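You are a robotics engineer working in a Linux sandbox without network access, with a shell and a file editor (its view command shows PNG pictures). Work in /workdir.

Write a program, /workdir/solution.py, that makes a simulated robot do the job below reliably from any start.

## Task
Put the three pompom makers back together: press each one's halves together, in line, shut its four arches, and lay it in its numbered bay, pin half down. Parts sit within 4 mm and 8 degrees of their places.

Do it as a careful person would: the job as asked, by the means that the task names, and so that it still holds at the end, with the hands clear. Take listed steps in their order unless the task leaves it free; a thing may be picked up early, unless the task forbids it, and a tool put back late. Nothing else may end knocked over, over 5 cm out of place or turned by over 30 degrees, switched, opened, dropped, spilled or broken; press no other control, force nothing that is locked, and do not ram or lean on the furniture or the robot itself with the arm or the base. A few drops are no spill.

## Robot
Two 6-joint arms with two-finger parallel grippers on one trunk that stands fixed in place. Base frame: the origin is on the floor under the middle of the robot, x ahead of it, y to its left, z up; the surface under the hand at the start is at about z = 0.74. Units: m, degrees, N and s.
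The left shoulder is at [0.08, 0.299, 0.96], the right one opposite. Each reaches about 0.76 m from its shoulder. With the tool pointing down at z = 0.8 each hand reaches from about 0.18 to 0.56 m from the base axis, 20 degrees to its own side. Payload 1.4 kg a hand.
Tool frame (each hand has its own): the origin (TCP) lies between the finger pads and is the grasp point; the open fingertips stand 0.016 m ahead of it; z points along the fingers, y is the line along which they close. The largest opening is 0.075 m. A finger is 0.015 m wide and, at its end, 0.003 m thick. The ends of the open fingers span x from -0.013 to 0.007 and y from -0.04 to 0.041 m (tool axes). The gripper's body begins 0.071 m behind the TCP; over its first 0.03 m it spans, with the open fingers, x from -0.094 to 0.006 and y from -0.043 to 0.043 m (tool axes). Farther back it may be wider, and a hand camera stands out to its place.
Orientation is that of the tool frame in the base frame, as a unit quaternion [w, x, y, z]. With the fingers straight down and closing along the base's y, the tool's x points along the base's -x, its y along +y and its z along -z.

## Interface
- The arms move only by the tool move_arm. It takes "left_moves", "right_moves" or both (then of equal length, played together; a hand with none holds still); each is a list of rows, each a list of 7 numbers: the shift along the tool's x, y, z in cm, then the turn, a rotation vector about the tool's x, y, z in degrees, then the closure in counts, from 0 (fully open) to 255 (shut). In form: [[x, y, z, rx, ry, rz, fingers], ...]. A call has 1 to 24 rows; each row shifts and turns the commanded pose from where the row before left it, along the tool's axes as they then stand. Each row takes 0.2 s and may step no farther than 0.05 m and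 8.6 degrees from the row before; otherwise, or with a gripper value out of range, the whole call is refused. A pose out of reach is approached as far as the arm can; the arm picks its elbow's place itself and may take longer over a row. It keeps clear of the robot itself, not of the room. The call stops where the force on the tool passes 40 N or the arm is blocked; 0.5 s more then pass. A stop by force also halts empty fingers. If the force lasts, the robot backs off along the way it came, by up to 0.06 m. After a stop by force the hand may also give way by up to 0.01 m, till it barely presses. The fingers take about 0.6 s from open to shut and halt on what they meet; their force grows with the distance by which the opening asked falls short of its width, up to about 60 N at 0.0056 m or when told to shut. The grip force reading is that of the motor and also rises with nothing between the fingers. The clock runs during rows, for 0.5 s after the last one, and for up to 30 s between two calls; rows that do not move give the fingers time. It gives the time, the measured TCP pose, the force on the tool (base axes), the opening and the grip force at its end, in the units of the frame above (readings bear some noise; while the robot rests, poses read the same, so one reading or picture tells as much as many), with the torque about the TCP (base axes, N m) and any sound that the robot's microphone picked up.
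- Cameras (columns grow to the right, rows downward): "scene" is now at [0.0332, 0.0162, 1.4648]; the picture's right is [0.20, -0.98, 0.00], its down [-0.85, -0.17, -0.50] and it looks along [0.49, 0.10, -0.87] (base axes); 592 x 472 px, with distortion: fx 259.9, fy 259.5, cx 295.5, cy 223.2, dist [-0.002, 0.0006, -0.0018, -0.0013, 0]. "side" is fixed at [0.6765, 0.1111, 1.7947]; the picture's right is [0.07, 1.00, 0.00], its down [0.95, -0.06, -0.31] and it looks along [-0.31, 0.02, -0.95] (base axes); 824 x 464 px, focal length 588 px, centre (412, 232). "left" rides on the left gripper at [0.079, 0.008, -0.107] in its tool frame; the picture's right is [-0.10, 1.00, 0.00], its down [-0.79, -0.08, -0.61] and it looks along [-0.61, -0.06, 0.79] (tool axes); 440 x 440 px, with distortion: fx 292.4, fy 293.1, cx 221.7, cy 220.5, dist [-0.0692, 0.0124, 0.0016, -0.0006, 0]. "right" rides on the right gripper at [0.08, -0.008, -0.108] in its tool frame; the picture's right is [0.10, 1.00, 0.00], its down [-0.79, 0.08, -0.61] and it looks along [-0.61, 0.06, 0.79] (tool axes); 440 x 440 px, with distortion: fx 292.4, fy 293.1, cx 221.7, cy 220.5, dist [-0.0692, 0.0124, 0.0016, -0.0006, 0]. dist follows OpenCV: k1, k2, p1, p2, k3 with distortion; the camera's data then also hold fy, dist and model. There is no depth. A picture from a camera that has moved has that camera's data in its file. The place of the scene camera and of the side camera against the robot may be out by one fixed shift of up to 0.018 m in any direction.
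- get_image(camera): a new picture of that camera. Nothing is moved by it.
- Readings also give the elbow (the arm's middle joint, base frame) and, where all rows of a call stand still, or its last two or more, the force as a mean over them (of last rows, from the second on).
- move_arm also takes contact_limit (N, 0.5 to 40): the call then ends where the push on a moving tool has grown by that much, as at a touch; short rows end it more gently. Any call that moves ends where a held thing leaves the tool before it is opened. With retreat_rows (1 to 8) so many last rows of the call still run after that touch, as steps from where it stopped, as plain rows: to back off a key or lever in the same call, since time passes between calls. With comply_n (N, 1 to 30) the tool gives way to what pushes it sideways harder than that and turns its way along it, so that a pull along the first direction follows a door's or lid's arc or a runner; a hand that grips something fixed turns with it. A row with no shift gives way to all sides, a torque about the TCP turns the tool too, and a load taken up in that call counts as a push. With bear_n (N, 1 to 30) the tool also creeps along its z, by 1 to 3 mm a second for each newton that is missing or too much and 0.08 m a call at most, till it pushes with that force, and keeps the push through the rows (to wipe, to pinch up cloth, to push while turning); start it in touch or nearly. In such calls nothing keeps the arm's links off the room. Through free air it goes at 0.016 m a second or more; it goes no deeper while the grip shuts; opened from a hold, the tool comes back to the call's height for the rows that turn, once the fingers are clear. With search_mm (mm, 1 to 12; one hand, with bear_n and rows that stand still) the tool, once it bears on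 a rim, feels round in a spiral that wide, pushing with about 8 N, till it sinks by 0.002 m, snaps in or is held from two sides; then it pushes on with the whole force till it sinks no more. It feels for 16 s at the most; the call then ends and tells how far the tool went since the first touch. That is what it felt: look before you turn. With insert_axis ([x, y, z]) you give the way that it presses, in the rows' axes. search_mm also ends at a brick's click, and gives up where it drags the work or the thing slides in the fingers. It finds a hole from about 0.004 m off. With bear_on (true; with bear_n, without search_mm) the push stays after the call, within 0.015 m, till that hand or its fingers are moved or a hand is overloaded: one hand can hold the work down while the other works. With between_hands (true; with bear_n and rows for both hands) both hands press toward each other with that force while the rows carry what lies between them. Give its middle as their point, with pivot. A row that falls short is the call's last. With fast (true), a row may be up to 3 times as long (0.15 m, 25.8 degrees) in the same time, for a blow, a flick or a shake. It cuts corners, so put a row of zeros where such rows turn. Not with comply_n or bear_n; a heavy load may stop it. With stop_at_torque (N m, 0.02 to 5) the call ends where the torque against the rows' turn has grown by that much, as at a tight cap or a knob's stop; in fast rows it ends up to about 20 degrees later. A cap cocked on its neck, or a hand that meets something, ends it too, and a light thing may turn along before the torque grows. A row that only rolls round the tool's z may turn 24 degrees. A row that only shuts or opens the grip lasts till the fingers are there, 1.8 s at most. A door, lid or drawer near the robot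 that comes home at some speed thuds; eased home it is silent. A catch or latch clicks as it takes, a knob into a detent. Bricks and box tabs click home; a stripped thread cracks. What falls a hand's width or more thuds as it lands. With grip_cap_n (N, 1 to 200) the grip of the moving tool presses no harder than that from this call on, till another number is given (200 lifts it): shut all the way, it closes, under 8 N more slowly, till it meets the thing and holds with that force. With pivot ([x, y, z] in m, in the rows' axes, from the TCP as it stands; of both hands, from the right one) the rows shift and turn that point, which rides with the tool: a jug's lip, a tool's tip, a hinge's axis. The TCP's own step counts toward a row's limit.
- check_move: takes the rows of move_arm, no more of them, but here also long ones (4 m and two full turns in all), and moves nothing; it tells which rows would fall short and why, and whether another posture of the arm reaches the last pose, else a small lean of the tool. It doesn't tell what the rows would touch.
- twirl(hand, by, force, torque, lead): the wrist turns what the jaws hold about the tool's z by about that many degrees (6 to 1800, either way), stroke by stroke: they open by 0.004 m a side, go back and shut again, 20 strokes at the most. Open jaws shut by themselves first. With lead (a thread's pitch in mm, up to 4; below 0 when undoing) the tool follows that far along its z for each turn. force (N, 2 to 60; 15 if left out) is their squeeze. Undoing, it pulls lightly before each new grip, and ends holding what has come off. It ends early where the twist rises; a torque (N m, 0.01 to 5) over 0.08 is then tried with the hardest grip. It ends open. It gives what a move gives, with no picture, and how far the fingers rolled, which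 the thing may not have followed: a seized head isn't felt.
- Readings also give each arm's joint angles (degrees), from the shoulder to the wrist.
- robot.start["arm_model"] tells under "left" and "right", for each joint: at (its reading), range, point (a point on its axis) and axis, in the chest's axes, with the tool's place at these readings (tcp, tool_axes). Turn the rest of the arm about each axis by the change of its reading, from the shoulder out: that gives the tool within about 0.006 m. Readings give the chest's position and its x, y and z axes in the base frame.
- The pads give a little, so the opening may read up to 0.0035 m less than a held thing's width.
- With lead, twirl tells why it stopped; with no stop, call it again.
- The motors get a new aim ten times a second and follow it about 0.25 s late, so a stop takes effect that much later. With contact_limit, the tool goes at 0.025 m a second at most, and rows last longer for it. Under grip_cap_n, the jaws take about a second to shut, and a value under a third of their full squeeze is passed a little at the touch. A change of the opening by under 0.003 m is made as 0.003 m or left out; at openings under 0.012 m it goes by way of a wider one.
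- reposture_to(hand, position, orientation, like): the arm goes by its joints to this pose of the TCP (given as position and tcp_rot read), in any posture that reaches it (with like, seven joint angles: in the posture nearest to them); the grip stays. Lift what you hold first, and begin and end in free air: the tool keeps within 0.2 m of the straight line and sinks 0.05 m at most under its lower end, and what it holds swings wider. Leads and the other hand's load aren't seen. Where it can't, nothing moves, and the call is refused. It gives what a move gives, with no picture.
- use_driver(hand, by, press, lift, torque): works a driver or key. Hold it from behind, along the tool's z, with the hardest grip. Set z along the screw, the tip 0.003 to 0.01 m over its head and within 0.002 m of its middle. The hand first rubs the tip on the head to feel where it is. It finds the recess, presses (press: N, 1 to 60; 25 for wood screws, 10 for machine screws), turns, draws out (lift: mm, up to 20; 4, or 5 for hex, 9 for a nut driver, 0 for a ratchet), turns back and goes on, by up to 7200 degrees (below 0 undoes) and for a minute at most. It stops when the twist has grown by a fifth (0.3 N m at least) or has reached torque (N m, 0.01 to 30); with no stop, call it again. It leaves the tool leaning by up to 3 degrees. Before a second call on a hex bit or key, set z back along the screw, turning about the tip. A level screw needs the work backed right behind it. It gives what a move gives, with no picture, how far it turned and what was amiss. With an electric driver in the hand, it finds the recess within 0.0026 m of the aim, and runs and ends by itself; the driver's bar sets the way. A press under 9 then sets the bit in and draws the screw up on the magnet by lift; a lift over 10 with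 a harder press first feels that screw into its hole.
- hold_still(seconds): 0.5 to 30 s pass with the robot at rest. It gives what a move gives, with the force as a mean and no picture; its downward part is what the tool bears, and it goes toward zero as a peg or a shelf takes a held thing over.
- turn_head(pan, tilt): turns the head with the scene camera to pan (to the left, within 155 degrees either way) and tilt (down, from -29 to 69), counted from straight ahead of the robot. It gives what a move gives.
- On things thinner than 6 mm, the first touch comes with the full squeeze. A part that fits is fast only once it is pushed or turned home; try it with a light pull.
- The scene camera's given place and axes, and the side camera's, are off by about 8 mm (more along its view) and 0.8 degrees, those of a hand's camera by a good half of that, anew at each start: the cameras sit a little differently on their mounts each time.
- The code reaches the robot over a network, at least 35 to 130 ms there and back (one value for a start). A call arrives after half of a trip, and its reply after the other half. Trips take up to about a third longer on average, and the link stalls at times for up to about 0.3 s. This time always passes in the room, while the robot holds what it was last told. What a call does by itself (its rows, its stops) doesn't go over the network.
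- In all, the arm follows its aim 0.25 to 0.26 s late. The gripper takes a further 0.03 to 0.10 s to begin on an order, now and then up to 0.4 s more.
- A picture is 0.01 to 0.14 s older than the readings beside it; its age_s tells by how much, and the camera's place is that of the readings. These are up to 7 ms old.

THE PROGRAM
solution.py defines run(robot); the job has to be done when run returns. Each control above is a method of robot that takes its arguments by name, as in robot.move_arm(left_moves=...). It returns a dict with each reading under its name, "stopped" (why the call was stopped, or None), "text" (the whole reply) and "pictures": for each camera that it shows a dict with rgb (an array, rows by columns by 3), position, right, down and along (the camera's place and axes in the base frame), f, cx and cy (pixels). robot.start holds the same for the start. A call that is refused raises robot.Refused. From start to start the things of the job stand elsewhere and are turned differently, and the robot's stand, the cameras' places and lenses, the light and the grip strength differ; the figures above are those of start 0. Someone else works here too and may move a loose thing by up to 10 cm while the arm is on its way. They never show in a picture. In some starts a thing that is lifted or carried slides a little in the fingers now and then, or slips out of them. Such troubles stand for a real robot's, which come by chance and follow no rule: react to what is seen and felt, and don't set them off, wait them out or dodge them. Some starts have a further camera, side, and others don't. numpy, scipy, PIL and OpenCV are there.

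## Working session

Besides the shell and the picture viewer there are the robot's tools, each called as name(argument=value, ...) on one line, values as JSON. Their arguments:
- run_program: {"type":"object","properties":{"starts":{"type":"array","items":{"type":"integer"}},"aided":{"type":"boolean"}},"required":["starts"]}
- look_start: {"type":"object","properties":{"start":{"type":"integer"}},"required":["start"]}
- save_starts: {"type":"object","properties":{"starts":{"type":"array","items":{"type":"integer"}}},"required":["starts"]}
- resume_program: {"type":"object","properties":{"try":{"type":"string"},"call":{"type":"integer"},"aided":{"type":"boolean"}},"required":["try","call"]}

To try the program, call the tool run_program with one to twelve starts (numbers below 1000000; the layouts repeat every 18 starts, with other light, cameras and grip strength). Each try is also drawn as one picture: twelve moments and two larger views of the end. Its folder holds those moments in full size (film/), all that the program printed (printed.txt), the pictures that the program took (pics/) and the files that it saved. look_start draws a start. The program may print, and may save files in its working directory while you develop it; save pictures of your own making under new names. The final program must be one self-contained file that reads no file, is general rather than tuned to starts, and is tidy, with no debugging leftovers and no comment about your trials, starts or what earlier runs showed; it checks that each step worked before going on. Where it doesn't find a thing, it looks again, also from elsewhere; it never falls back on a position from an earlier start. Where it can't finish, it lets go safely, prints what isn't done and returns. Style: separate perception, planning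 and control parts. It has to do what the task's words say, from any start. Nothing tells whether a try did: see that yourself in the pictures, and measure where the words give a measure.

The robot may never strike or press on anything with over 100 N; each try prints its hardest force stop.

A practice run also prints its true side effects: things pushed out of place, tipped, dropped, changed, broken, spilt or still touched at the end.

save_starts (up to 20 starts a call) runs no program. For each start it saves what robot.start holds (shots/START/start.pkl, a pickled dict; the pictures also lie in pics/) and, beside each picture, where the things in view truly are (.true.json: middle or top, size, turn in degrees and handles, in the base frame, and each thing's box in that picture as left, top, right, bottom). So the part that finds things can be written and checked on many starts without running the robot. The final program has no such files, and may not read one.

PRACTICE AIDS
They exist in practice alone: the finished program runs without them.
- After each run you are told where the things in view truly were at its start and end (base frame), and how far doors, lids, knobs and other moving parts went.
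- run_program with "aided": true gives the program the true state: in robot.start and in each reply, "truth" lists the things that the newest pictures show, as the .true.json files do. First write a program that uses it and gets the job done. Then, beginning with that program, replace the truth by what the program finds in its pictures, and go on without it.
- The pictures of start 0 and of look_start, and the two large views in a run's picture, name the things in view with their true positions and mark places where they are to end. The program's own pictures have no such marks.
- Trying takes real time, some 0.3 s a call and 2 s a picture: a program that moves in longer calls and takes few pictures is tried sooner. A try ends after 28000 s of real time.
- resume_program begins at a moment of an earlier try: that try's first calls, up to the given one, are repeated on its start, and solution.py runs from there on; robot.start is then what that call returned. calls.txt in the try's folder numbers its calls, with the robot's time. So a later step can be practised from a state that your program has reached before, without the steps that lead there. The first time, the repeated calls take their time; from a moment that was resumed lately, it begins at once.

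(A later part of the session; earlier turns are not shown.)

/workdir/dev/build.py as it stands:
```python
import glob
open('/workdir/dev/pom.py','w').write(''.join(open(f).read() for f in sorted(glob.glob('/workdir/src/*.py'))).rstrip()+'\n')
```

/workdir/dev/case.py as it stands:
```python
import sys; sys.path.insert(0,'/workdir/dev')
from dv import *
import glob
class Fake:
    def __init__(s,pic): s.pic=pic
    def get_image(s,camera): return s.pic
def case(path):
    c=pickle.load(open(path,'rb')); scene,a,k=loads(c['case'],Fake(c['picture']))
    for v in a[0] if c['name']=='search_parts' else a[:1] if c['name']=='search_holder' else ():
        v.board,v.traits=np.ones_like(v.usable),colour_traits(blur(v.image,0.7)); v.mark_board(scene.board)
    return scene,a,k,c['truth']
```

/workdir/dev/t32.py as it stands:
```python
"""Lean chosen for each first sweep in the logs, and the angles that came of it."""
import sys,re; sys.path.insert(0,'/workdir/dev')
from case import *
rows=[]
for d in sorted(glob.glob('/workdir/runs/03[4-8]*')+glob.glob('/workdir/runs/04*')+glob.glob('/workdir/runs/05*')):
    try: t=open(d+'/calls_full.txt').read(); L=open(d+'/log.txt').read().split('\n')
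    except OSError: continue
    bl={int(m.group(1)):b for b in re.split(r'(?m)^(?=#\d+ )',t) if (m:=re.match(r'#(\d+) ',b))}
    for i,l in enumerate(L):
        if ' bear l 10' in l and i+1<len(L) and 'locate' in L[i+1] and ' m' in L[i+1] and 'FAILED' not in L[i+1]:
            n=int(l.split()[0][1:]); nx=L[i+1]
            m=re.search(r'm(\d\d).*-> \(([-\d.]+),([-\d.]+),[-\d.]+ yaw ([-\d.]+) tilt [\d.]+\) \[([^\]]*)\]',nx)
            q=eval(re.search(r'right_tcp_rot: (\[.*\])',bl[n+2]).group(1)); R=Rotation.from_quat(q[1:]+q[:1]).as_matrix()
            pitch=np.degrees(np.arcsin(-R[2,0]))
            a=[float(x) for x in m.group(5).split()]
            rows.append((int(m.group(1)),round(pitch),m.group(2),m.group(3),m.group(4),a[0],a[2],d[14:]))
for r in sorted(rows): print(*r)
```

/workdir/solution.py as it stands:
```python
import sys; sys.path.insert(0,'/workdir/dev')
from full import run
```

run_program(starts=[1103,1104,1085,1088,1097], aided=true)

```text
start 1103: the program ran to its end; ended at 1069 s after 563 calls; force stops 0; side effects: none; picture: runs/056_start1103/film.png
truly, at the start (base frame, m): pin half middle [0.283, 0.133, 0.762], turned 125.0 degrees; pin half middle [0.38, 0.453, 0.762], turned 154.0 degrees; pin half middle [0.416, 0.329, 0.762], turned -16.0 degrees; socket half middle [0.444, -0.372, 0.757], turned 157.0 degrees; socket half middle [0.405, -0.15, 0.757], turned -10.0 degrees; socket half middle [0.34, -0.259, 0.757], turned 177.0 degrees; white first upper arch middle [0.394, -0.35, 0.754], turned to 166.0 degrees (shut 0.0, open 180.0); blue second lower arch middle [0.342, 0.347, 0.761], turned to 170.0 degrees (shut 0.0, open 180.0); white first lower arch middle [0.25, 0.177, 0.76], turned to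 172.0 degrees (shut 0.0, open 180.0); blue first upper arch middle [0.264, -0.258, 0.754], turned to 170.0 degrees (shut 0.0, open 180.0); blue second upper arch middle [0.416, -0.261, 0.754], turned to 169.0 degrees (shut 0.0, open 180.0); white second lower arch middle [0.315, 0.088, 0.76], turned to 168.0 degrees (shut 0.0, open 180.0); white second upper arch middle [0.495, -0.392, 0.754], turned to 171.0 degrees (shut 0.0, open 180.0); blue first lower arch middle [0.489, 0.31, 0.761], turned to 168.0 degrees (shut 0.0, open 180.0); teal second lower arch middle [0.439, 0.426, 0.76], turned to 169.0 degrees (shut 0.0, open 180.0); teal first lower arch middle [0.32, 0.48, 0.76], turned to 170.0 degrees (shut 0.0, open 180.0)
truly, at the end (base frame, m): pin half middle [0.491, 0.091, 0.77], turned 179.0 degrees; pin half middle [0.488, 0.028, 0.77], turned 180.0 degrees; pin half middle [0.487, -0.046, 0.77], turned 0.0 degrees; socket half middle [0.491, 0.091, 0.782], turned 0.0 degrees; socket half middle [0.488, 0.028, 0.782], turned 0.0 degrees; socket half middle [0.487, -0.046, 0.782], turned 180.0 degrees; pompom kit box middle [0.294, -0.759, 0.758], turned 3.0 degrees
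truly, parts that move: white first upper arch turns from 0 (shut) to 180 (open) degrees: 166 at the start, -0 to 166 on the way, 0 at the end; blue second lower arch turns from 0 (shut) to 180 (open) degrees: 170 at the start, -0 to 170 on the way, -0 at the end; white first lower arch turns from 0 (shut) to 180 (open) degrees: 172 at the start, -0 to 172 on the way, 0 at the end; blue first upper arch turns from 0 (shut) to 180 (open) degrees: 170 at the start, -0 to 170.2 on the way, 0 at the end; blue second upper arch turns from 0 (shut) to 180 (open) degrees: 169 at the start, -0 to 169 on the way, 0 at the end; white second lower arch turns from 0 (shut) to 180 (open) degrees: 168 at the start, -0 to 168 on the way, 0 at the end; white second upper arch turns from 0 (shut) to 180 (open) degrees: 171 at the start, -0 to 174 on the way, 0 at the end; blue first lower arch turns from 0 (shut) to 180 (open) degrees: 168 at the start, -0 to 168 on the way, -0 at the end
#30 Looking again, because the 38 mm pin half is not where it was.
#563 The 38 mm maker lies shut in its bay.
#563 The 48 mm maker lies shut in its bay.
#563 The 58 mm maker lies shut in its bay.
cpu 186 s, 563 calls, 1080 s real, clock 1069, rss 386 MB

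start 1104: the program ran to its end; ended at 976 s after 509 calls; force stops 0; side effects: none; picture: runs/056_start1104/film.png
truly, at the start (base frame, m): pin half middle [0.388, 0.07, 0.762], turned -18.0 degrees; pin half middle [0.361, 0.354, 0.762], turned -88.0 degrees; pin half middle [0.502, 0.24, 0.762], turned 97.0 degrees; socket half middle [0.348, -0.473, 0.757], turned -79.0 degrees; socket half middle [0.475, -0.245, 0.757], turned -14.0 degrees; socket half middle [0.505, -0.338, 0.757], turned -7.0 degrees; white second upper arch middle [0.336, -0.419, 0.754], turned to 171.0 degrees (shut 0.0, open 180.0); white first upper arch middle [0.358, -0.527, 0.754], turned to 166.0 degrees (shut 0.0, open 180.0); white second lower arch middle [0.336, 0.087, 0.76], turned to 168.0 degrees (shut 0.0, open 180.0); white first lower arch middle [0.441, 0.055, 0.76], turned to 172.0 degrees (shut 0.0, open 180.0); blue second upper arch middle [0.429, -0.332, 0.754], turned to 169.0 degrees (shut 0.0, open 180.0); teal first lower arch middle [0.365, 0.289, 0.76], turned to 170.0 degrees (shut 0.0, open 180.0); work board middle [0.436, -0.08, 0.744], turned -90.0 degrees; teal second upper arch middle [0.411, -0.231, 0.754], turned to 170.0 degrees (shut 0.0, open 180.0); blue second lower arch middle [0.514, 0.165, 0.761], turned to 170.0 degrees (shut 0.0, open 180.0); maker holder middle [0.53, -0.083, 0.759], turned -90.0 degrees
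truly, at the end (base frame, m): pin half middle [0.539, -0.007, 0.77], turned -1.0 degrees; pin half middle [0.54, -0.073, 0.77], turned 0.0 degrees; pin half middle [0.539, -0.146, 0.77], turned 180.0 degrees; socket half middle [0.539, -0.007, 0.782], turned 0.0 degrees; socket half middle [0.54, -0.073, 0.782], turned -1.0 degrees; socket half middle [0.539, -0.146, 0.782], turned 0.0 degrees
truly, parts that move: white second upper arch turns from 0 (shut) to 180 (open) degrees: 171 at the start, -0 to 171 on the way, 0 at the end; white first upper arch turns from 0 (shut) to 180 (open) degrees: 166 at the start, -0 to 166 on the way, 0 at the end; white second lower arch turns from 0 (shut) to 180 (open) degrees: 168 at the start, -0 to 168 on the way, 0 at the end; white first lower arch turns from 0 (shut) to 180 (open) degrees: 172 at the start, -0 to 172 on the way, 0 at the end; blue second upper arch turns from 0 (shut) to 180 (open) degrees: 169 at the start, -0 to 169.2 on the way, 0 at the end; teal first lower arch turns from 0 (shut) to 180 (open) degrees: 170 at the start, -0 to 170 on the way, 0 at the end; teal second upper arch turns from 0 (shut) to 180 (open) degrees: 170 at the start, -0 to 171.4 on the way, 0 at the end; blue second lower arch turns from 0 (shut) to 180 (open) degrees: 170 at the start, -0 to 170 on the way, 0 at the end
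#509 The 38 mm maker lies shut in its bay.
#509 The 48 mm maker lies shut in its bay.
#509 The 58 mm maker lies shut in its bay.
cpu 197 s, 509 calls, 1061 s real, clock 976, rss 375 MB

start 1085: the program ran to its end; ended at 1118 s after 594 calls; force stops 0; side effects: none; picture: runs/056_start1085/film.png
truly, at the start (base frame, m): pin half middle [0.283, 0.133, 0.762], turned 125.0 degrees; pin half middle [0.38, 0.453, 0.762], turned 154.0 degrees; pin half middle [0.416, 0.329, 0.762], turned -16.0 degrees; socket half middle [0.444, -0.372, 0.757], turned 157.0 degrees; socket half middle [0.405, -0.15, 0.757], turned -10.0 degrees; socket half middle [0.34, -0.259, 0.757], turned 177.0 degrees; white first lower arch middle [0.25, 0.177, 0.76], turned to 172.0 degrees (shut 0.0, open 180.0); blue second lower arch middle [0.342, 0.347, 0.761], turned to 170.0 degrees (shut 0.0, open 180.0); white second lower arch middle [0.315, 0.088, 0.76], turned to 168.0 degrees (shut 0.0, open 180.0); white first upper arch middle [0.394, -0.35, 0.754], turned to 166.0 degrees (shut 0.0, open 180.0); blue first lower arch middle [0.489, 0.31, 0.761], turned to 168.0 degrees (shut 0.0, open 180.0); blue first upper arch middle [0.264, -0.258, 0.754], turned to 170.0 degrees (shut 0.0, open 180.0); work board middle [0.386, 0.02, 0.744], turned -90.0 degrees; blue second upper arch middle [0.416, -0.261, 0.754], turned to 169.0 degrees (shut 0.0, open 180.0); teal second lower arch middle [0.439, 0.426, 0.76], turned to 169.0 degrees (shut 0.0, open 180.0); white second upper arch middle [0.495, -0.392, 0.754], turned to 171.0 degrees (shut 0.0, open 180.0)
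truly, at the end (base frame, m): pin half middle [0.487, 0.091, 0.77], turned -180.0 degrees; pin half middle [0.491, 0.027, 0.77], turned -180.0 degrees; pin half middle [0.489, -0.046, 0.77], turned 0.0 degrees; socket half middle [0.487, 0.091, 0.782], turned -180.0 degrees; socket half middle [0.491, 0.027, 0.782], turned 0.0 degrees; socket half middle [0.489, -0.046, 0.782], turned 180.0 degrees; pompom kit box middle [0.294, -0.759, 0.758], turned 3.0 degrees
truly, parts that move: white first lower arch turns from 0 (shut) to 180 (open) degrees: 172 at the start, -0 to 172 on the way, 0 at the end; blue second lower arch turns from 0 (shut) to 180 (open) degrees: 170 at the start, -0 to 170 on the way, -0 at the end; white second lower arch turns from 0 (shut) to 180 (open) degrees: 168 at the start, -0 to 168 on the way, 0 at the end; white first upper arch turns from 0 (shut) to 180 (open) degrees: 166 at the start, -0 to 169.3 on the way, 0 at the end; blue first lower arch turns from 0 (shut) to 180 (open) degrees: 168 at the start, -0 to 168 on the way, -0 at the end; blue first upper arch turns from 0 (shut) to 180 (open) degrees: 170 at the start, -0 to 171.8 on the way, 0 at the end; blue second upper arch turns from 0 (shut) to 180 (open) degrees: 169 at the start, -0 to 169.1 on the way, 0 at the end; teal second lower arch turns from 0 (shut) to 180 (open) degrees: 169 at the start, -0 to 169 on the way, 0 at the end
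#193 Looking again, because the 48 mm socket half is not where it was.
#594 The 38 mm maker lies shut in its bay.
#594 The 48 mm maker lies shut in its bay.
#594 The 58 mm maker lies shut in its bay.
cpu 197 s, 594 calls, 1175 s real, clock 1118, rss 330 MB

start 1088: the program ran to its end; ended at 911 s after 503 calls; force stops 0; side effects: none; picture: runs/056_start1088/film.png
truly, at the start (base frame, m): pin half middle [0.581, 0.292, 0.762], turned -13.0 degrees; pin half middle [0.599, 0.182, 0.762], turned 168.0 degrees; pin half middle [0.517, 0.076, 0.762], turned -166.0 degrees; socket half middle [0.522, -0.569, 0.757], turned -60.0 degrees; socket half middle [0.482, -0.224, 0.757], turned 107.0 degrees; socket half middle [0.565, -0.469, 0.757], turned -28.0 degrees; blue first lower arch middle [0.444, 0.056, 0.761], turned to 168.0 degrees (shut 0.0, open 180.0); teal first lower arch middle [0.535, 0.194, 0.76], turned to 170.0 degrees (shut 0.0, open 180.0); white second lower arch middle [0.527, 0.305, 0.76], turned to 168.0 degrees (shut 0.0, open 180.0); blue second upper arch middle [0.497, -0.435, 0.754], turned to 169.0 degrees (shut 0.0, open 180.0); white second upper arch middle [0.493, -0.522, 0.754], turned to 171.0 degrees (shut 0.0, open 180.0); blue second lower arch middle [0.59, 0.097, 0.761], turned to 170.0 degrees (shut 0.0, open 180.0); teal second upper arch middle [0.503, -0.286, 0.754], turned to 170.0 degrees (shut 0.0, open 180.0); white first lower arch middle [0.635, 0.281, 0.76], turned to 172.0 degrees (shut 0.0, open 180.0); teal second lower arch middle [0.663, 0.17, 0.76], turned to 169.0 degrees (shut 0.0, open 180.0); white first upper arch middle [0.549, -0.617, 0.754], turned to 166.0 degrees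 (shut 0.0, open 180.0)
truly, at the end (base frame, m): pin half middle [0.641, -0.058, 0.77], turned -1.0 degrees; pin half middle [0.641, -0.121, 0.77], turned 179.0 degrees; pin half middle [0.639, -0.197, 0.77], turned 179.0 degrees; socket half middle [0.641, -0.058, 0.782], turned -1.0 degrees; socket half middle [0.641, -0.121, 0.782], turned 179.0 degrees; socket half middle [0.639, -0.197, 0.782], turned -1.0 degrees
truly, parts that move: blue first lower arch turns from 0 (shut) to 180 (open) degrees: 168 at the start, -0 to 168 on the way, 0 at the end; teal first lower arch turns from 0 (shut) to 180 (open) degrees: 170 at the start, -0 to 170.1 on the way, 0 at the end; white second lower arch turns from 0 (shut) to 180 (open) degrees: 168 at the start, -0 to 168 on the way, 0 at the end; blue second upper arch turns from 0 (shut) to 180 (open) degrees: 169 at the start, -0 to 169 on the way, 0 at the end; white second upper arch turns from 0 (shut) to 180 (open) degrees: 171 at the start, -0 to 171 on the way, 0 at the end; blue second lower arch turns from 0 (shut) to 180 (open) degrees: 170 at the start, -0 to 170 on the way, 0 at the end; teal second upper arch turns from 0 (shut) to 180 (open) degrees: 170 at the start, -0 to 170 on the way, 0 at the end; white first lower arch turns from 0 (shut) to 180 (open) degrees: 172 at the start, -0 to 172 on the way, 0 at the end
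#503 The 38 mm maker lies shut in its bay.
#503 The 48 mm maker lies shut in its bay.
#503 The 58 mm maker lies shut in its bay.
cpu 157 s, 503 calls, 961 s real, clock 911, rss 435 MB

start 1097: the program ran to its end; ended at 1019 s after 526 calls; force stops 0; side effects: none; picture: runs/056_start1097/film.png
truly, at the start (base frame, m): pin half middle [0.471, -0.031, 0.762], turned 146.0 degrees; pin half middle [0.584, 0.271, 0.762], turned 176.0 degrees; pin half middle [0.521, 0.132, 0.762], turned 6.0 degrees; socket half middle [0.469, -0.532, 0.757], turned -157.0 degrees; socket half middle [0.477, -0.195, 0.757], turned 110.0 degrees; socket half middle [0.538, -0.381, 0.757], turned 36.0 degrees; white first upper arch middle [0.418, -0.553, 0.754], turned to 166.0 degrees (shut 0.0, open 180.0); blue second upper arch middle [0.478, -0.427, 0.754], turned to 169.0 degrees (shut 0.0, open 180.0); white second upper arch middle [0.519, -0.509, 0.754], turned to 171.0 degrees (shut 0.0, open 180.0); teal first lower arch middle [0.519, 0.274, 0.76], turned to 170.0 degrees (shut 0.0, open 180.0); teal second upper arch middle [0.502, -0.256, 0.754], turned to 170.0 degrees (shut 0.0, open 180.0); blue second lower arch middle [0.446, 0.121, 0.761], turned to 170.0 degrees (shut 0.0, open 180.0); blue first upper arch middle [0.598, -0.334, 0.754], turned to 170.0 degrees (shut 0.0, open 180.0)
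truly, at the end (base frame, m): pin half middle [0.641, -0.058, 0.77], turned 179.0 degrees; pin half middle [0.641, -0.121, 0.77], turned 179.0 degrees; pin half middle [0.639, -0.198, 0.77], turned -1.0 degrees; socket half middle [0.641, -0.058, 0.782], turned -1.0 degrees; socket half middle [0.641, -0.121, 0.782], turned 179.0 degrees; socket half middle [0.639, -0.198, 0.782], turned 179.0 degrees
truly, parts that move: white first upper arch turns from 0 (shut) to 180 (open) degrees: 166 at the start, -0 to 166 on the way, 0 at the end; blue second upper arch turns from 0 (shut) to 180 (open) degrees: 169 at the start, -0 to 169.1 on the way, 0 at the end; white second upper arch turns from 0 (shut) to 180 (open) degrees: 171 at the start, -0 to 171 on the way, 0 at the end; teal first lower arch turns from 0 (shut) to 180 (open) degrees: 170 at the start, -0 to 170 on the way, 0 at the end; teal second upper arch turns from 0 (shut) to 180 (open) degrees: 170 at the start, -0 to 170.1 on the way, 0 at the end; blue second lower arch turns from 0 (shut) to 180 (open) degrees: 170 at the start, -0 to 170 on the way, 0 at the end; blue first upper arch turns from 0 (shut) to 180 (open) degrees: 170 at the start, -0 to 170.1 on the way, 0 at the end; white first lower arch turns from 0 (shut) to 180 (open) degrees: 172 at the start, -0 to 172 on the way, 0 at the end
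#526 The 38 mm maker lies shut in its bay.
#526 The 48 mm maker lies shut in its bay.
#526 The 58 mm maker lies shut in its bay.
cpu 176 s, 526 calls, 1060 s real, clock 1019, rss 424 MB
```

```bash
cd /workdir; python dev/t32.py 2>&1 | tail -50
```

```text
48 11 320.1 -193.2 -40.2 3.0 -0.0 056_start1103
48 13 398.9 49.6 -54.1 -1.0 0.0 035_start175
48 14 405.7 46.3 -55.0 -1.0 0.0 037_start157
48 14 444.4 -4.1 -69.6 -1.0 -1.0 038_start122
48 14 448.5 -41.9 -67.6 -1.0 -1.0 035_start107
48 14 450.0 43.2 -69.4 -0.0 -0.0 038_start158
48 15 443.8 -80.0 -69.4 -1.0 -0.0 037_start158
48 15 459.0 -25.0 -69.3 -1.0 -0.0 037_start170
48 17 340.7 104.7 -71.9 -1.0 -0.0 034_start164
48 18 446.8 -32.0 -55.0 -1.0 -0.0 056_start1097
48 20 457.3 -89.6 -54.2 -0.0 -0.0 056_start1088
48 23 446.3 19.5 -55.8 0.0 -0.0 037_start111
58 -5 358.8 -2.0 -71.2 5.0 -0.0 038_start130
58 -5 358.8 -6.4 -72.1 4.0 -0.0 034_start166
58 -4 346.2 45.3 -85.7 3.0 -0.0 034_start162
58 -4 356.6 43.4 -86.0 -1.0 -0.0 043_start144
58 -3 350.8 -97.8 -86.3 5.0 -0.0 043_start1008
58 -2 333.3 -162.6 -39.5 4.0 -0.0 054_start1103
58 -2 352.4 5.2 -72.8 4.0 -0.0 038_start127
58 -2 355.2 -7.9 -85.5 5.0 -0.0 034_start163
58 -2 382.3 3.8 -69.5 3.0 -0.0 035_start175
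58 -1 322.8 -133.8 -40.7 4.0 -0.0 038_start131
58 -1 337.2 14.5 -71.0 4.0 -0.0 035_start171
58 -1 345.4 -0.6 -70.8 4.0 0.0 035_start172
58 -1 346.8 -20.6 -72.9 5.0 -0.0 034_start169
58 -1 399.8 -3.2 -68.6 4.0 -0.0 037_start157
58 -1 407.5 -50.7 -70.3 5.0 -0.0 037_start156
58 -1 434.4 -7.7 -83.8 2.0 -0.0 037_start158
58 0 357.1 -64.8 -55.6 3.0 -0.0 043_start142
58 1 384.7 26.1 -70.0 4.0 -0.0 038_start119
58 1 420.8 -65.3 -69.7 3.0 -0.0 035_start123
58 2 341.9 130.1 -70.5 2.0 -0.0 034_start164
58 2 421.4 -61.5 -68.5 3.0 -1.0 046_start1023
58 2 424.8 -75.5 -69.5 2.0 -0.0 037_start159
58 3 326.4 120.5 -72.1 3.0 -0.0 035_start128
58 3 342.8 139.3 -70.6 3.0 -0.0 043_start1010
58 6 356.0 5.0 -70.6 3.0 0.0 056_start1104
58 9 356.4 5.0 -72.1 -1.0 0.0 054_start1104
58 9 359.3 12.8 -70.8 -1.0 0.0 034_start168
58 10 319.8 -134.0 -41.5 3.0 -0.0 056_start1085
58 10 331.2 -163.8 -40.6 3.0 -0.0 056_start1103
58 10 443.2 -55.9 -70.4 -1.0 0.0 037_start111
58 13 456.5 -42.2 -69.9 -1.0 -0.0 035_start107
58 14 422.3 -58.7 -55.5 -1.0 -0.0 046_start1020
58 14 437.1 -6.3 -68.8 -1.0 -1.0 038_start122
58 14 446.2 -81.9 -69.6 -1.0 -0.0 038_start158
58 16 449.8 50.1 -68.7 -1.0 0.0 037_start170
58 17 435.6 -77.1 -55.1 -0.0 -0.0 046_start1041
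58 19 434.0 -32.2 -55.2 -0.0 0.0 056_start1097
58 21 447.1 -38.6 -54.1 -1.0 0.0 056_start1088
```

```bash
cd /workdir; python dev/t32.py 2>&1 | grep 056_; python dev/build.py; cp dev/pom.py solution.py; cp solution.py tmp/sol_057.py; rm -rf tmp/src_057; cp -r src tmp/src_057; wc solution.py; python -m pyflakes solution.py 2>&1 | head
```

```text
38 -1 307.8 66.7 -83.1 9.0 10.0 056_start1085
38 -1 309.8 88.7 -82.5 14.0 11.0 056_start1103
38 -1 311.6 89.1 -80.4 6.0 3.0 056_start1103
38 7 369.8 7.2 -68.9 -1.0 0.0 056_start1104
38 21 458.2 -11.8 -55.5 -0.0 -0.0 056_start1088
38 26 405.4 19.0 -38.5 -1.0 0.0 056_start1097
48 6 370.8 79.6 -56.0 -1.0 0.0 056_start1104
48 10 316.0 -131.5 -40.7 -1.0 -0.0 056_start1085
48 11 320.1 -193.2 -40.2 3.0 -0.0 056_start1103
48 18 446.8 -32.0 -55.0 -1.0 -0.0 056_start1097
48 20 457.3 -89.6 -54.2 -0.0 -0.0 056_start1088
58 6 356.0 5.0 -70.6 3.0 0.0 056_start1104
58 10 319.8 -134.0 -41.5 3.0 -0.0 056_start1085
58 10 331.2 -163.8 -40.6 3.0 -0.0 056_start1103
58 19 434.0 -32.2 -55.2 -0.0 0.0 056_start1097
58 21 447.1 -38.6 -54.1 -1.0 0.0 056_start1088
  2311  13848 119410 solution.py
python3.13: No module named pyflakes
```

```bash
cd /workdir; sed -n 1640,1790p solution.py
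```

```text
        cost = cost + np.where(room > 8 * MM, 3 * ramp(room, 30 * MM, 8 * MM) ** 2, np.inf) + self.whim(len(places))
        return [places[index] for index in np.argsort(cost)[:count] if np.isfinite(cost[index])]

    def route(self, name, goal, base=None):
        """The next transfer toward a goal: to the goal itself, or to a spot from which a better grip can be had."""
        start = self.things[name].pose
        best = self.transfer(name, start, goal, base)
        least = best.cost
        for spot in self.free_spots(name, 24) if least > DETOUR + 0.5 else ():
            onward = self.transfer(name, spot, goal, base).cost + DETOUR
            if onward + 0.3 < least:
                first = self.transfer(name, start, spot)
                if onward + first.cost / 2 < least:
                    best, least = replace(first, final=False), onward + first.cost / 2
        if not np.isfinite(least):
            raise Setback(f"no way was found to carry the {title(name)}")
        return best

    def aside(self, name, keep_free):
        """A spot for a part that has to make room."""
        spots = self.free_spots(name, 16, keep_free)
        if not spots:
            raise Setback(f"there is no room for the {title(name)}")
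        costs = [self.transfer(name, self.things[name].pose, spot).cost + 0.05 * rank for rank, spot in enumerate(spots)]
        return spots[np.argmin(costs)]

    def _leans(self, size, places, without):
        """Cost of shutting a maker at each place, and for each hand the lean that suits there."""
        total, chosen = 0, {}
        for hand in self.hands:
            pitches = SWEEP_PITCHES[hand.side]
            leans = np.array([tool_down(75 * DEG, pitch * DEG, -35 * DEG * hand.sign) @ FROM_TIPS for pitch in pitches])
            low = [sweep_point(size, hand.side, angle) for angle in np.linspace(SWEEP_START, SWEEP_END, 5)]
            stations = np.array([*(point @ leans for point in low), raised(low[0], 0.04) @ leans, HUB_TOP @ leans @ HUB_LOOK])
            tools = places[:, None, None] @ stations
            crowding = self.ground.crowding(tools[:, :5], 0.0, without).max(1)
            cost = strain(hand.arm, tools).max(1) + crowding + list(pitches.values())
            total, chosen[hand.side] = total + cost.min(1), leans[cost.argmin(1)]
        return total, chosen

    def _joining_cost(self, size, place):
        """Cost of bringing the socket half onto a pin half here, directly or with a change of grip."""
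        socket = size, "socket"
        grips, costs = hold_for(socket, None).grips(self.things[socket], 3.0)
        regripped = DETOUR + min((strain(hand.arm, place @ grips) + costs).min() for hand in self.hands)
        return min(regripped, self.transfer(socket, self.things[socket].pose, place, (size, "pin")).cost)

    def bench(self, size):
        """The best place to join and shut the maker of this size."""
        joined = (size, "maker") in self.things
        lower = (size, "maker" if joined else "pin")
        places = self._places(HALF_HEIGHT, np.array([-40, -55, -70, -85]) * DEG, 0.04, (0.0125, 0.025))
        places = np.r_[[levelled(self.things[lower].facing(BENCH_YAW).pose)], places[np.abs(places[:, 1, 3]) < BENCH_SPAN]]
        rooms = self.ground.rooms(apply_all(places, sweep_zone(size)))
        del rooms[lower]
        if not joined:
            rooms[size, "socket"] = self.ground.rooms(apply_all(places, footprint(self.things[lower])))[size, "socket"]
        fixed = [HOLDER, *company(self.things, HOLDER)]
        cost = self._edge_cost(places) + self.whim(len(places)) + DETOUR * (np.arange(len(places)) > 0)
        cost += 4 * (places[:, 1, 3] / BENCH_SPAN) ** 4 + 0.3 * ((yaw_of(places) - BENCH_YAW) / (20 * DEG)) ** 2
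        for name, room in rooms.items():
            cost = cost + np.where(room > 8 * MM, ramp(room, 20 * MM, 8 * MM) ** 2, np.inf if name in fixed else DETOUR)
        blockers = [tuple(name for name, room in rooms.items() if room[index] <= 8 * MM) for index in range(len(places))]
        benches = []
        for group in sorted(set(blockers), key=len):
            limit = min((bench.cost for bench in benches), default=np.inf) + DETOUR
            own = np.flatnonzero([others == group for others in blockers] & (cost < limit))
            if len(own):
                total = cost[own] + self._leans(size, places[own], [lower, (size, "socket"), *group])[0]
                benches += [Bench(total[index], places[own[index]], group) for index in np.argsort(total)[:40]]
        best = Bench(np.inf)
        for bench in sorted(benches, key=lambda bench: bench.cost)[:30]:
            if bench.cost < best.cost and not joined:
                bench.cost += self._joining_cost(size, bench.place)
            best = min(best, bench, key=lambda bench: bench.cost)
        return best

    def leans_at(self, size, place):
        """Each hand's lean for shutting a maker where it lies."""
        cost, leans = self._leans(size, place[None], [(size, "maker")])
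        if not np.isfinite(cost[0]):
            raise Setback(f"the {title((size, 'maker'))} is out of one hand's reach")
        return {side: lean[0] for side, lean in leans.items()}


def survey_pose(hand, board, outward, whim):
    """A tool pose from which the camera overlooks the board's depth, this far to the hand's side of its middle."""
    poses, costs = [], []
    sideways, heading = 0.04 * np.tanh(whim(1) - whim(1))[0], 0.4 * np.tanh(whim(1) - whim(1))[0]
    for pitch, height, short in product(np.arange(-10, 26, 5) * DEG, (0.34, 0.32, 0.3, 0.27, 0.24), np.arange(5) * 0.04):
        axes = tool_down(heading - hand.sign * short / 0.3, pitch)
        before = BOARD_HALF[0] + 0.045 + height * np.tan(pitch)
        camera = board[:3, 3] + (-before, hand.sign * (outward + short) + sideways, height)
        poses.append(pose(camera) @ axes @ pose(-hand.arm.mount()[:3, 3]))
        costs.append(((pitch - 5 * DEG) / (15 * DEG)) ** 2 + (0.34 - height + short) / 0.04)
    return poses[np.argmin(costs + strain(hand.arm, np.array(poses)))]


# =============================================================================================
# Perception: the scene as last seen
# =============================================================================================

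FIRM = 0.003                    # freedom of an arch that nothing has touched


def freedom_in_grip(body, slide=3 * MM):
    return freedom(body, slide, slide, slide / 0.05, slide / 0.05, FIRM)


def bay_offset(holder, maker, size):
    """Shift and turn of a maker from its place in the holder."""
    return difference(bay_pose(holder, size), maker.facing(yaw_of(holder)).pose)


def with_sighting(found, sighting):
    """The sightings by kind, with this one in place of those of its kind or at its place, if it is better than they."""
    own = sighting.name[1]
    rivals = [kind for kind, other in found.items() if kind == own or overlap(other.fit.body, sighting.fit.body)]
    if best_of([*map(found.get, rivals), sighting]) is not sighting:
        return found
    return {kind: other for kind, other in found.items() if kind not in rivals} | {own: sighting}


class Scene:
    """The board and the things on it; every sighting also improves the calibration."""

    def __init__(self, hands):
        self.board, self.things, self.joined = None, {}, set()
        self.calibration = Calibration(hand.arm for hand in hands)

    def see_fingers(self, hand):
        view = hand.view()
        guess = view.fingers.pop()
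        fit, = fit_bodies(view, [guess], freedoms=[freedom(guess, 6 * MM, 6 * MM, 0.3 * DEG, 0.3 * DEG)])
        self.calibration.see_fingers(hand.arm, apply(inverse(view.camera) @ fit.body.pose, (0, 0, TIP)))
        self.calibration.solve()

    def see_board(self, picture):
        score, board = find_board(View(picture, camera_pose(picture)))
        self.board = board if score > 0.25 else None

    def look(self, hand):
        view = hand.view()
        view.mark_board(self.board)
        return view

    def put(self, name, body):
        """Sets where a thing is; what lies in the holder goes along with it."""
        if name == HOLDER:
            for other in company(self.things, HOLDER) if HOLDER in self.things else ():
                inside = self.things[other]
```

```bash
cd /workdir; sed -n 2060,2311p solution.py
```

```text
        hand.open()

    def set_down(self, hand, place):
        name = hand.load.name
        hand.move(raised(hand.holding_at(place), 8 * MM), step=0.01)
        hand.move(raised(hand.holding_at(place), -4 * MM), step=3 * MM, touching=True)
        self.release(hand)
        self.scene.locate(hand, name)

    def fetch(self, name, goal, base=None):
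        """Gets a part into a hand with a grip that suits the goal, setting it down on the way if need be."""
        for _ in range(3):
            transfer = self.planner().route(name, goal, base)
            self.take(name, transfer)
            if transfer.final:
                return transfer
            self.deliver(transfer)
        raise Setback(f"no good grip on the {title(name)} was found")

    def deliver(self, transfer):
        hand = transfer.hand
        hand.move(*hand.holding_at(transfer.path[1:-1]))
        self.scene.see_load(hand)
        self.set_down(hand, transfer.path[-1])

    def lower_onto(self, hand, base, seat, fitting):
        """Lines the load up over its seat on the base and lowers it home."""
        def holding(height):
            return raised(hand.holding_at(home), height)

        home = levelled(self.things[base].pose) @ seat
        hand.move(holding(fitting.hover + 15 * MM), holding(fitting.hover + 2 * MM), step=0.01)
        for leniency in np.r_[1, 1, np.linspace(1, 2, 10)]:
            home = self.scene.see_over(hand, base) @ seat
            offset = difference(home, hand.carried.pose)
            if hand.arm.reach(holding(0))[ELBOW] < LEAST_BEND + 5 * DEG:
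                break
            askew, astray = np.abs(offset[3:]).max(), np.abs(offset[:3] - (0, 0, fitting.hover)).max()
            if askew > 3 * DEG * leniency or astray > 8 * MM * leniency:
                hand.move(holding(fitting.hover + 2 * MM), step=0.01)
            elif np.linalg.norm(offset[:2] @ home[:2, :2] / fitting.play) > leniency:
                hand.nudge(pose((0, 0, fitting.hover) - offset[:3]) @ hand.pose, 0.4 * MM, slack=3)
            else:
                hand.move(raised(hand.pose, -offset[2] - fitting.beyond), step=2 * MM, touching=True)
                if (hand.carried.pose - home)[2, 3] < fitting.short * np.sqrt(leniency) or "snap" in hand.heard:
                    return
                hand.move(raised(hand.pose, fitting.hover), holding(fitting.hover + 2 * MM), step=4 * MM)
        raise Setback(f"the {title(hand.load.name)} does not go home on the {title(base)}")

    # ----- The three steps for each maker

    def join(self, size):
        """Sets the socket half on the pin, presses it home, and lifts it to see that the pin half comes along."""
        pin, socket = (size, "pin"), (size, "socket")
        stacked = socket in company(self.things, pin)
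        transfer = self.fetch(socket, levelled(self.things[pin].pose), pin)
        hand = transfer.hand
        self.things[pin] = self.things[pin].facing(yaw_of(transfer.path[-1]))
        way = hand.holding_at(transfer.path[1:-1])
        beside = outlook(hand, way[-1], self.things[pin])
        hand.move(*way[:-1], beside)
        presses = 0
        while not (presses or stacked) or self.scene.still_lies(hand, pin):
            if presses == 3:
                raise Setback(f"the halves of the {title((size, 'maker'))} do not hold together")
            self.scene.locate(hand, pin, 0.03)
            self.lower_onto(hand, pin, np.eye(4), PIN_FIT)
            self.scene.calibration.forget(pin)
            hand.load.rest = hand.pose
            for force in PRESS_FORCES:
                hand.bear_down(force, hand.load.body.pose[:3, 3])
                if "snap" in hand.heard:
                    break
            hand.move(raised(hand.load.rest, 25 * MM), step=5 * MM)
            hand.move(beside, step=0.01)
            presses += 1
        lower = self.scene.remove(pin)
        maker = joined(size, lower, hand.carried)
        hand.load = replace(hand.load, name=(size, "maker"), body=maker.at(hand.load.body.pose))
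        self.scene.joined.add(size)
        self.scene.see_load(hand)
        hand.move(way[-1], step=0.015)
        self.set_down(hand, levelled(lower.pose))

    def shut(self, size):
        """Sweeps both ends shut, and once more, a little farther, where an arch still stands open."""
        name = size, "maker"
        self.things[name] = self.things[name].facing(BENCH_YAW)
        sweepers = self.hands
        for last_angle in SWEEP_END * np.array([1, 1.6, 2.2]):
            leans = self.planner().leans_at(size, levelled(self.things[name].pose))
            places = self.stand_by(name, leans)
            for hand in sweepers:
                self.sweep(hand, size, places, leans, last_angle)
            self.scene.calibration.forget(name)
            self.things[name] = Body(part_mesh(size, "maker"), places[hand], np.full(4, 5 * DEG))
            hand.partner.park()
            gaps = self.scene.locate(hand, name, swing=0.2).angles.reshape(2, 2).max(0)
            sweepers = [hand for hand in self.hands if gaps[SWEPT_END[hand.side]] > 13 * DEG]
            if is_shut(self.things[name]):
                self.swept.add(size)
            if not sweepers:
                break
        if not is_shut(self.things[name]):
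            raise Setback(f"the arches of the {title(name)} are not shut")

    def stand_by(self, name, leans):
        """Brings both hands, fingers shut, over a maker; gives its place as each hand sees it."""
        seen = {}
        for hand in sorted(self.hands, key=lambda hand: hand.parked):
            hand.shut(20)
            if hand.gap > 3 * MM:
                raise Setback(f"the {hand.side} hand's fingers have caught on something")
            hand.go(levelled(self.things[name].pose) @ HUB_TOP @ leans[hand.side] @ HUB_LOOK)
            place = self.scene.locate(hand, name, 0.03).pose
            seen[hand] = inverse(hand.pose) @ place
        return {hand: levelled(hand.pose @ seen[hand]) for hand in self.hands}

    @staticmethod
    def sweep(hand, size, places, leans, last_angle):
        """The hand pushes the two arches of its end round their hinge, while its partner holds the hub down."""
        def at(angle):
            return places[hand] @ sweep_point(size, hand.side, angle) @ leans[hand.side]

        helper, start = hand.partner, hand.pose
        hub = places[helper] @ HUB_TOP @ leans[helper.side]
        helper.move(raised(hub, 15 * MM), step=0.015)
        helper.nudge(raised(hub, 15 * MM), slack=2)
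        helper.move(raised(hub, -2 * MM), step=3 * MM, touching=True)
        helper.bear_down(10)
        hand.move(raised(at(SWEEP_START), 0.04))
        hand.move(at(SWEEP_START), step=0.01, touching=True)
        hand.move(*map(at, np.linspace(SWEEP_START, 20 * DEG, 21)[1:]), step=0.015, touching=True)
        hand.move(*map(at, np.linspace(20 * DEG, last_angle, 7)[1:]), touching=True)
        hand.move(at(25 * DEG), raised(at(25 * DEG), 0.04), start, step=0.01)
        helper.move(raised(hub, 20 * MM), hub @ HUB_LOOK, step=0.015)

    def latch(self, name):
        """Pinches all four arches at once; they are only as narrow as the ring when they are latched."""
        pinch = self.planner().pinch(name)
        hand, hold = pinch.hand, pinch.hold
        hand.move(self.approach(name, pinch) @ pinch.grip, step=4 * MM)
        self.scene.calibration.forget(name)
        hand.shut(hold.force)
        if hand.gap > hold.width + LATCHED_WITHIN:
            for force in (LATCHING_FORCE, hold.force):
                hand.open(hold.opening)
                hand.shut(force)
        if not -GRIPPED_WITHIN < hand.gap - hold.width < LATCHED_WITHIN:
            self.swept.discard(name[0])
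            raise Setback(f"the arches of the {title(name)} are not shut")
        self.things[name] = Body(self.things[name].mesh, self.things[name].pose, np.zeros(4))
        hand.open(hold.opening)
        hand.rise(0.055)

    def seat(self, size):
        """Lays the maker in its bay and looks whether it lies there."""
        name = size, "maker"
        if not company(self.things, name):
            self.latch(name)
        transfer = self.fetch(name, bay_pose(self.things[HOLDER].pose, size), HOLDER)
        hand = transfer.hand
        flipped = abs(wrap(yaw_of(transfer.path[-1]) - yaw_of(self.things[HOLDER].pose))) > np.pi / 2
        way = hand.holding_at(transfer.path[1:-1])
        hand.move(*way[:-2], within_easy_reach(hand, ahead_of(way[-1], -65 * MM, up=15 * MM)))
        self.scene.locate(hand, HOLDER, 0.03)
        hand.move(way[-1])
        self.lower_onto(hand, HOLDER, bay_pose(np.eye(4), size) @ turn(z=np.pi * flipped), BAY_FIT)
        self.release(hand, SPREAD_IN_BAY)
        self.scene.locate(hand, name, 4 * MM)
        if not self.in_bay(size, (7 * MM, 5 * MM, 3.5 * MM), 5 * DEG):
            raise Setback(f"the {title(name)} does not lie in its bay")
        self.seated.add(size)

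    def finish_one(self):
        """Takes the maker that is easiest now through all the steps that it still needs."""
        todo = [size for size in SIZES if size not in self.seated]
        seen = set(self.things)
        at_hand = [size for size in todo if (size, "maker") in seen or {(size, "pin"), (size, "socket")} <= seen]
        if not at_hand or at_hand != todo and self.setbacks_in_a_row < 3:
            raise Setback("not all parts were found")
        for size in self.swept.intersection(at_hand) if self.setbacks_in_a_row < 4 else ():
            if (size, "maker") in self.things and is_shut(self.things[size, "maker"]):
                return self.seat(size)
        for size in at_hand:
            if (size, "pin") in self.things and (size, "socket") in company(self.things, (size, "pin")):
                return self.join(size)
        planner = self.planner()
        benches = {size: planner.bench(size) for size in at_hand}
        size = min(benches, key=lambda size: benches[size].cost + self.begun[size])
        bench = benches[size]
        if not np.isfinite(bench.cost):
            raise Setback("there is no room to work")
        self.begun[size] += 1
        for name in bench.blockers:
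            self.deliver(self.fetch(name, self.planner().aside(name, apply(bench.place, sweep_zone(size)))))
        lower = (size, "maker") if (size, "maker") in self.things else (size, "pin")
        if np.abs(difference(levelled(self.things[lower].facing(BENCH_YAW).pose), bench.place)).max() > 1e-3:
            self.deliver(self.fetch(lower, bench.place))
        if lower[1] == "pin":
            self.join(size)
        self.shut(size)
        self.seat(size)

    # ----- Setbacks

    def let_go(self, hand):
        """Puts back what the hand holds and brings the hand clear."""
        if hand.load:
            hand.rise(BOARD_TOP + 0.075 - hand.pose[2, 3])
            hand.go(raised(hand.load.rest, 0.05))
            hand.move(hand.load.rest, step=4 * MM, touching=True)
            self.release(hand)
        if hand.gap > 3 * MM and hand.closure == 255:
            hand.open(hand.gap + 15 * MM)
        hand.rise(BOARD_TOP + 0.09 - hand.pose[2, 3])
        hand.park()
        hand.open()

    def clear_hands(self):
        for hand in self.hands:
            for attempt in range(6):
                try:
                    self.let_go(hand)
                    break
                except Exception as trouble:
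                    print(f"While letting go: {trouble}.")
                    if attempt >= 3:
                        hand.load = None

    def run(self):
        setbacks = 0
        while setbacks < MAX_SETBACKS and self.setbacks_in_a_row < MAX_SETBACKS_IN_A_ROW:
            try:
                if self.scene.board is None:
                    self.get_ready()
                self.survey()
                if len(self.seated) == len(SIZES):
                    break
                self.finish_one()
                self.setbacks_in_a_row = 0
            except Exception as trouble:        # whatever went wrong, the hands let go and the job starts from a fresh look
                print(f"Looking again, because {trouble}.")
                setbacks, self.setbacks_in_a_row = setbacks + 1, self.setbacks_in_a_row + 1
                self.clear_hands()
        self.clear_hands()
        for size in SIZES:
            print(f"The {title((size, 'maker'))} " + ("lies shut in its bay." if size in self.seated else "is NOT done."))


def run(robot):
    Job(robot).run()
```

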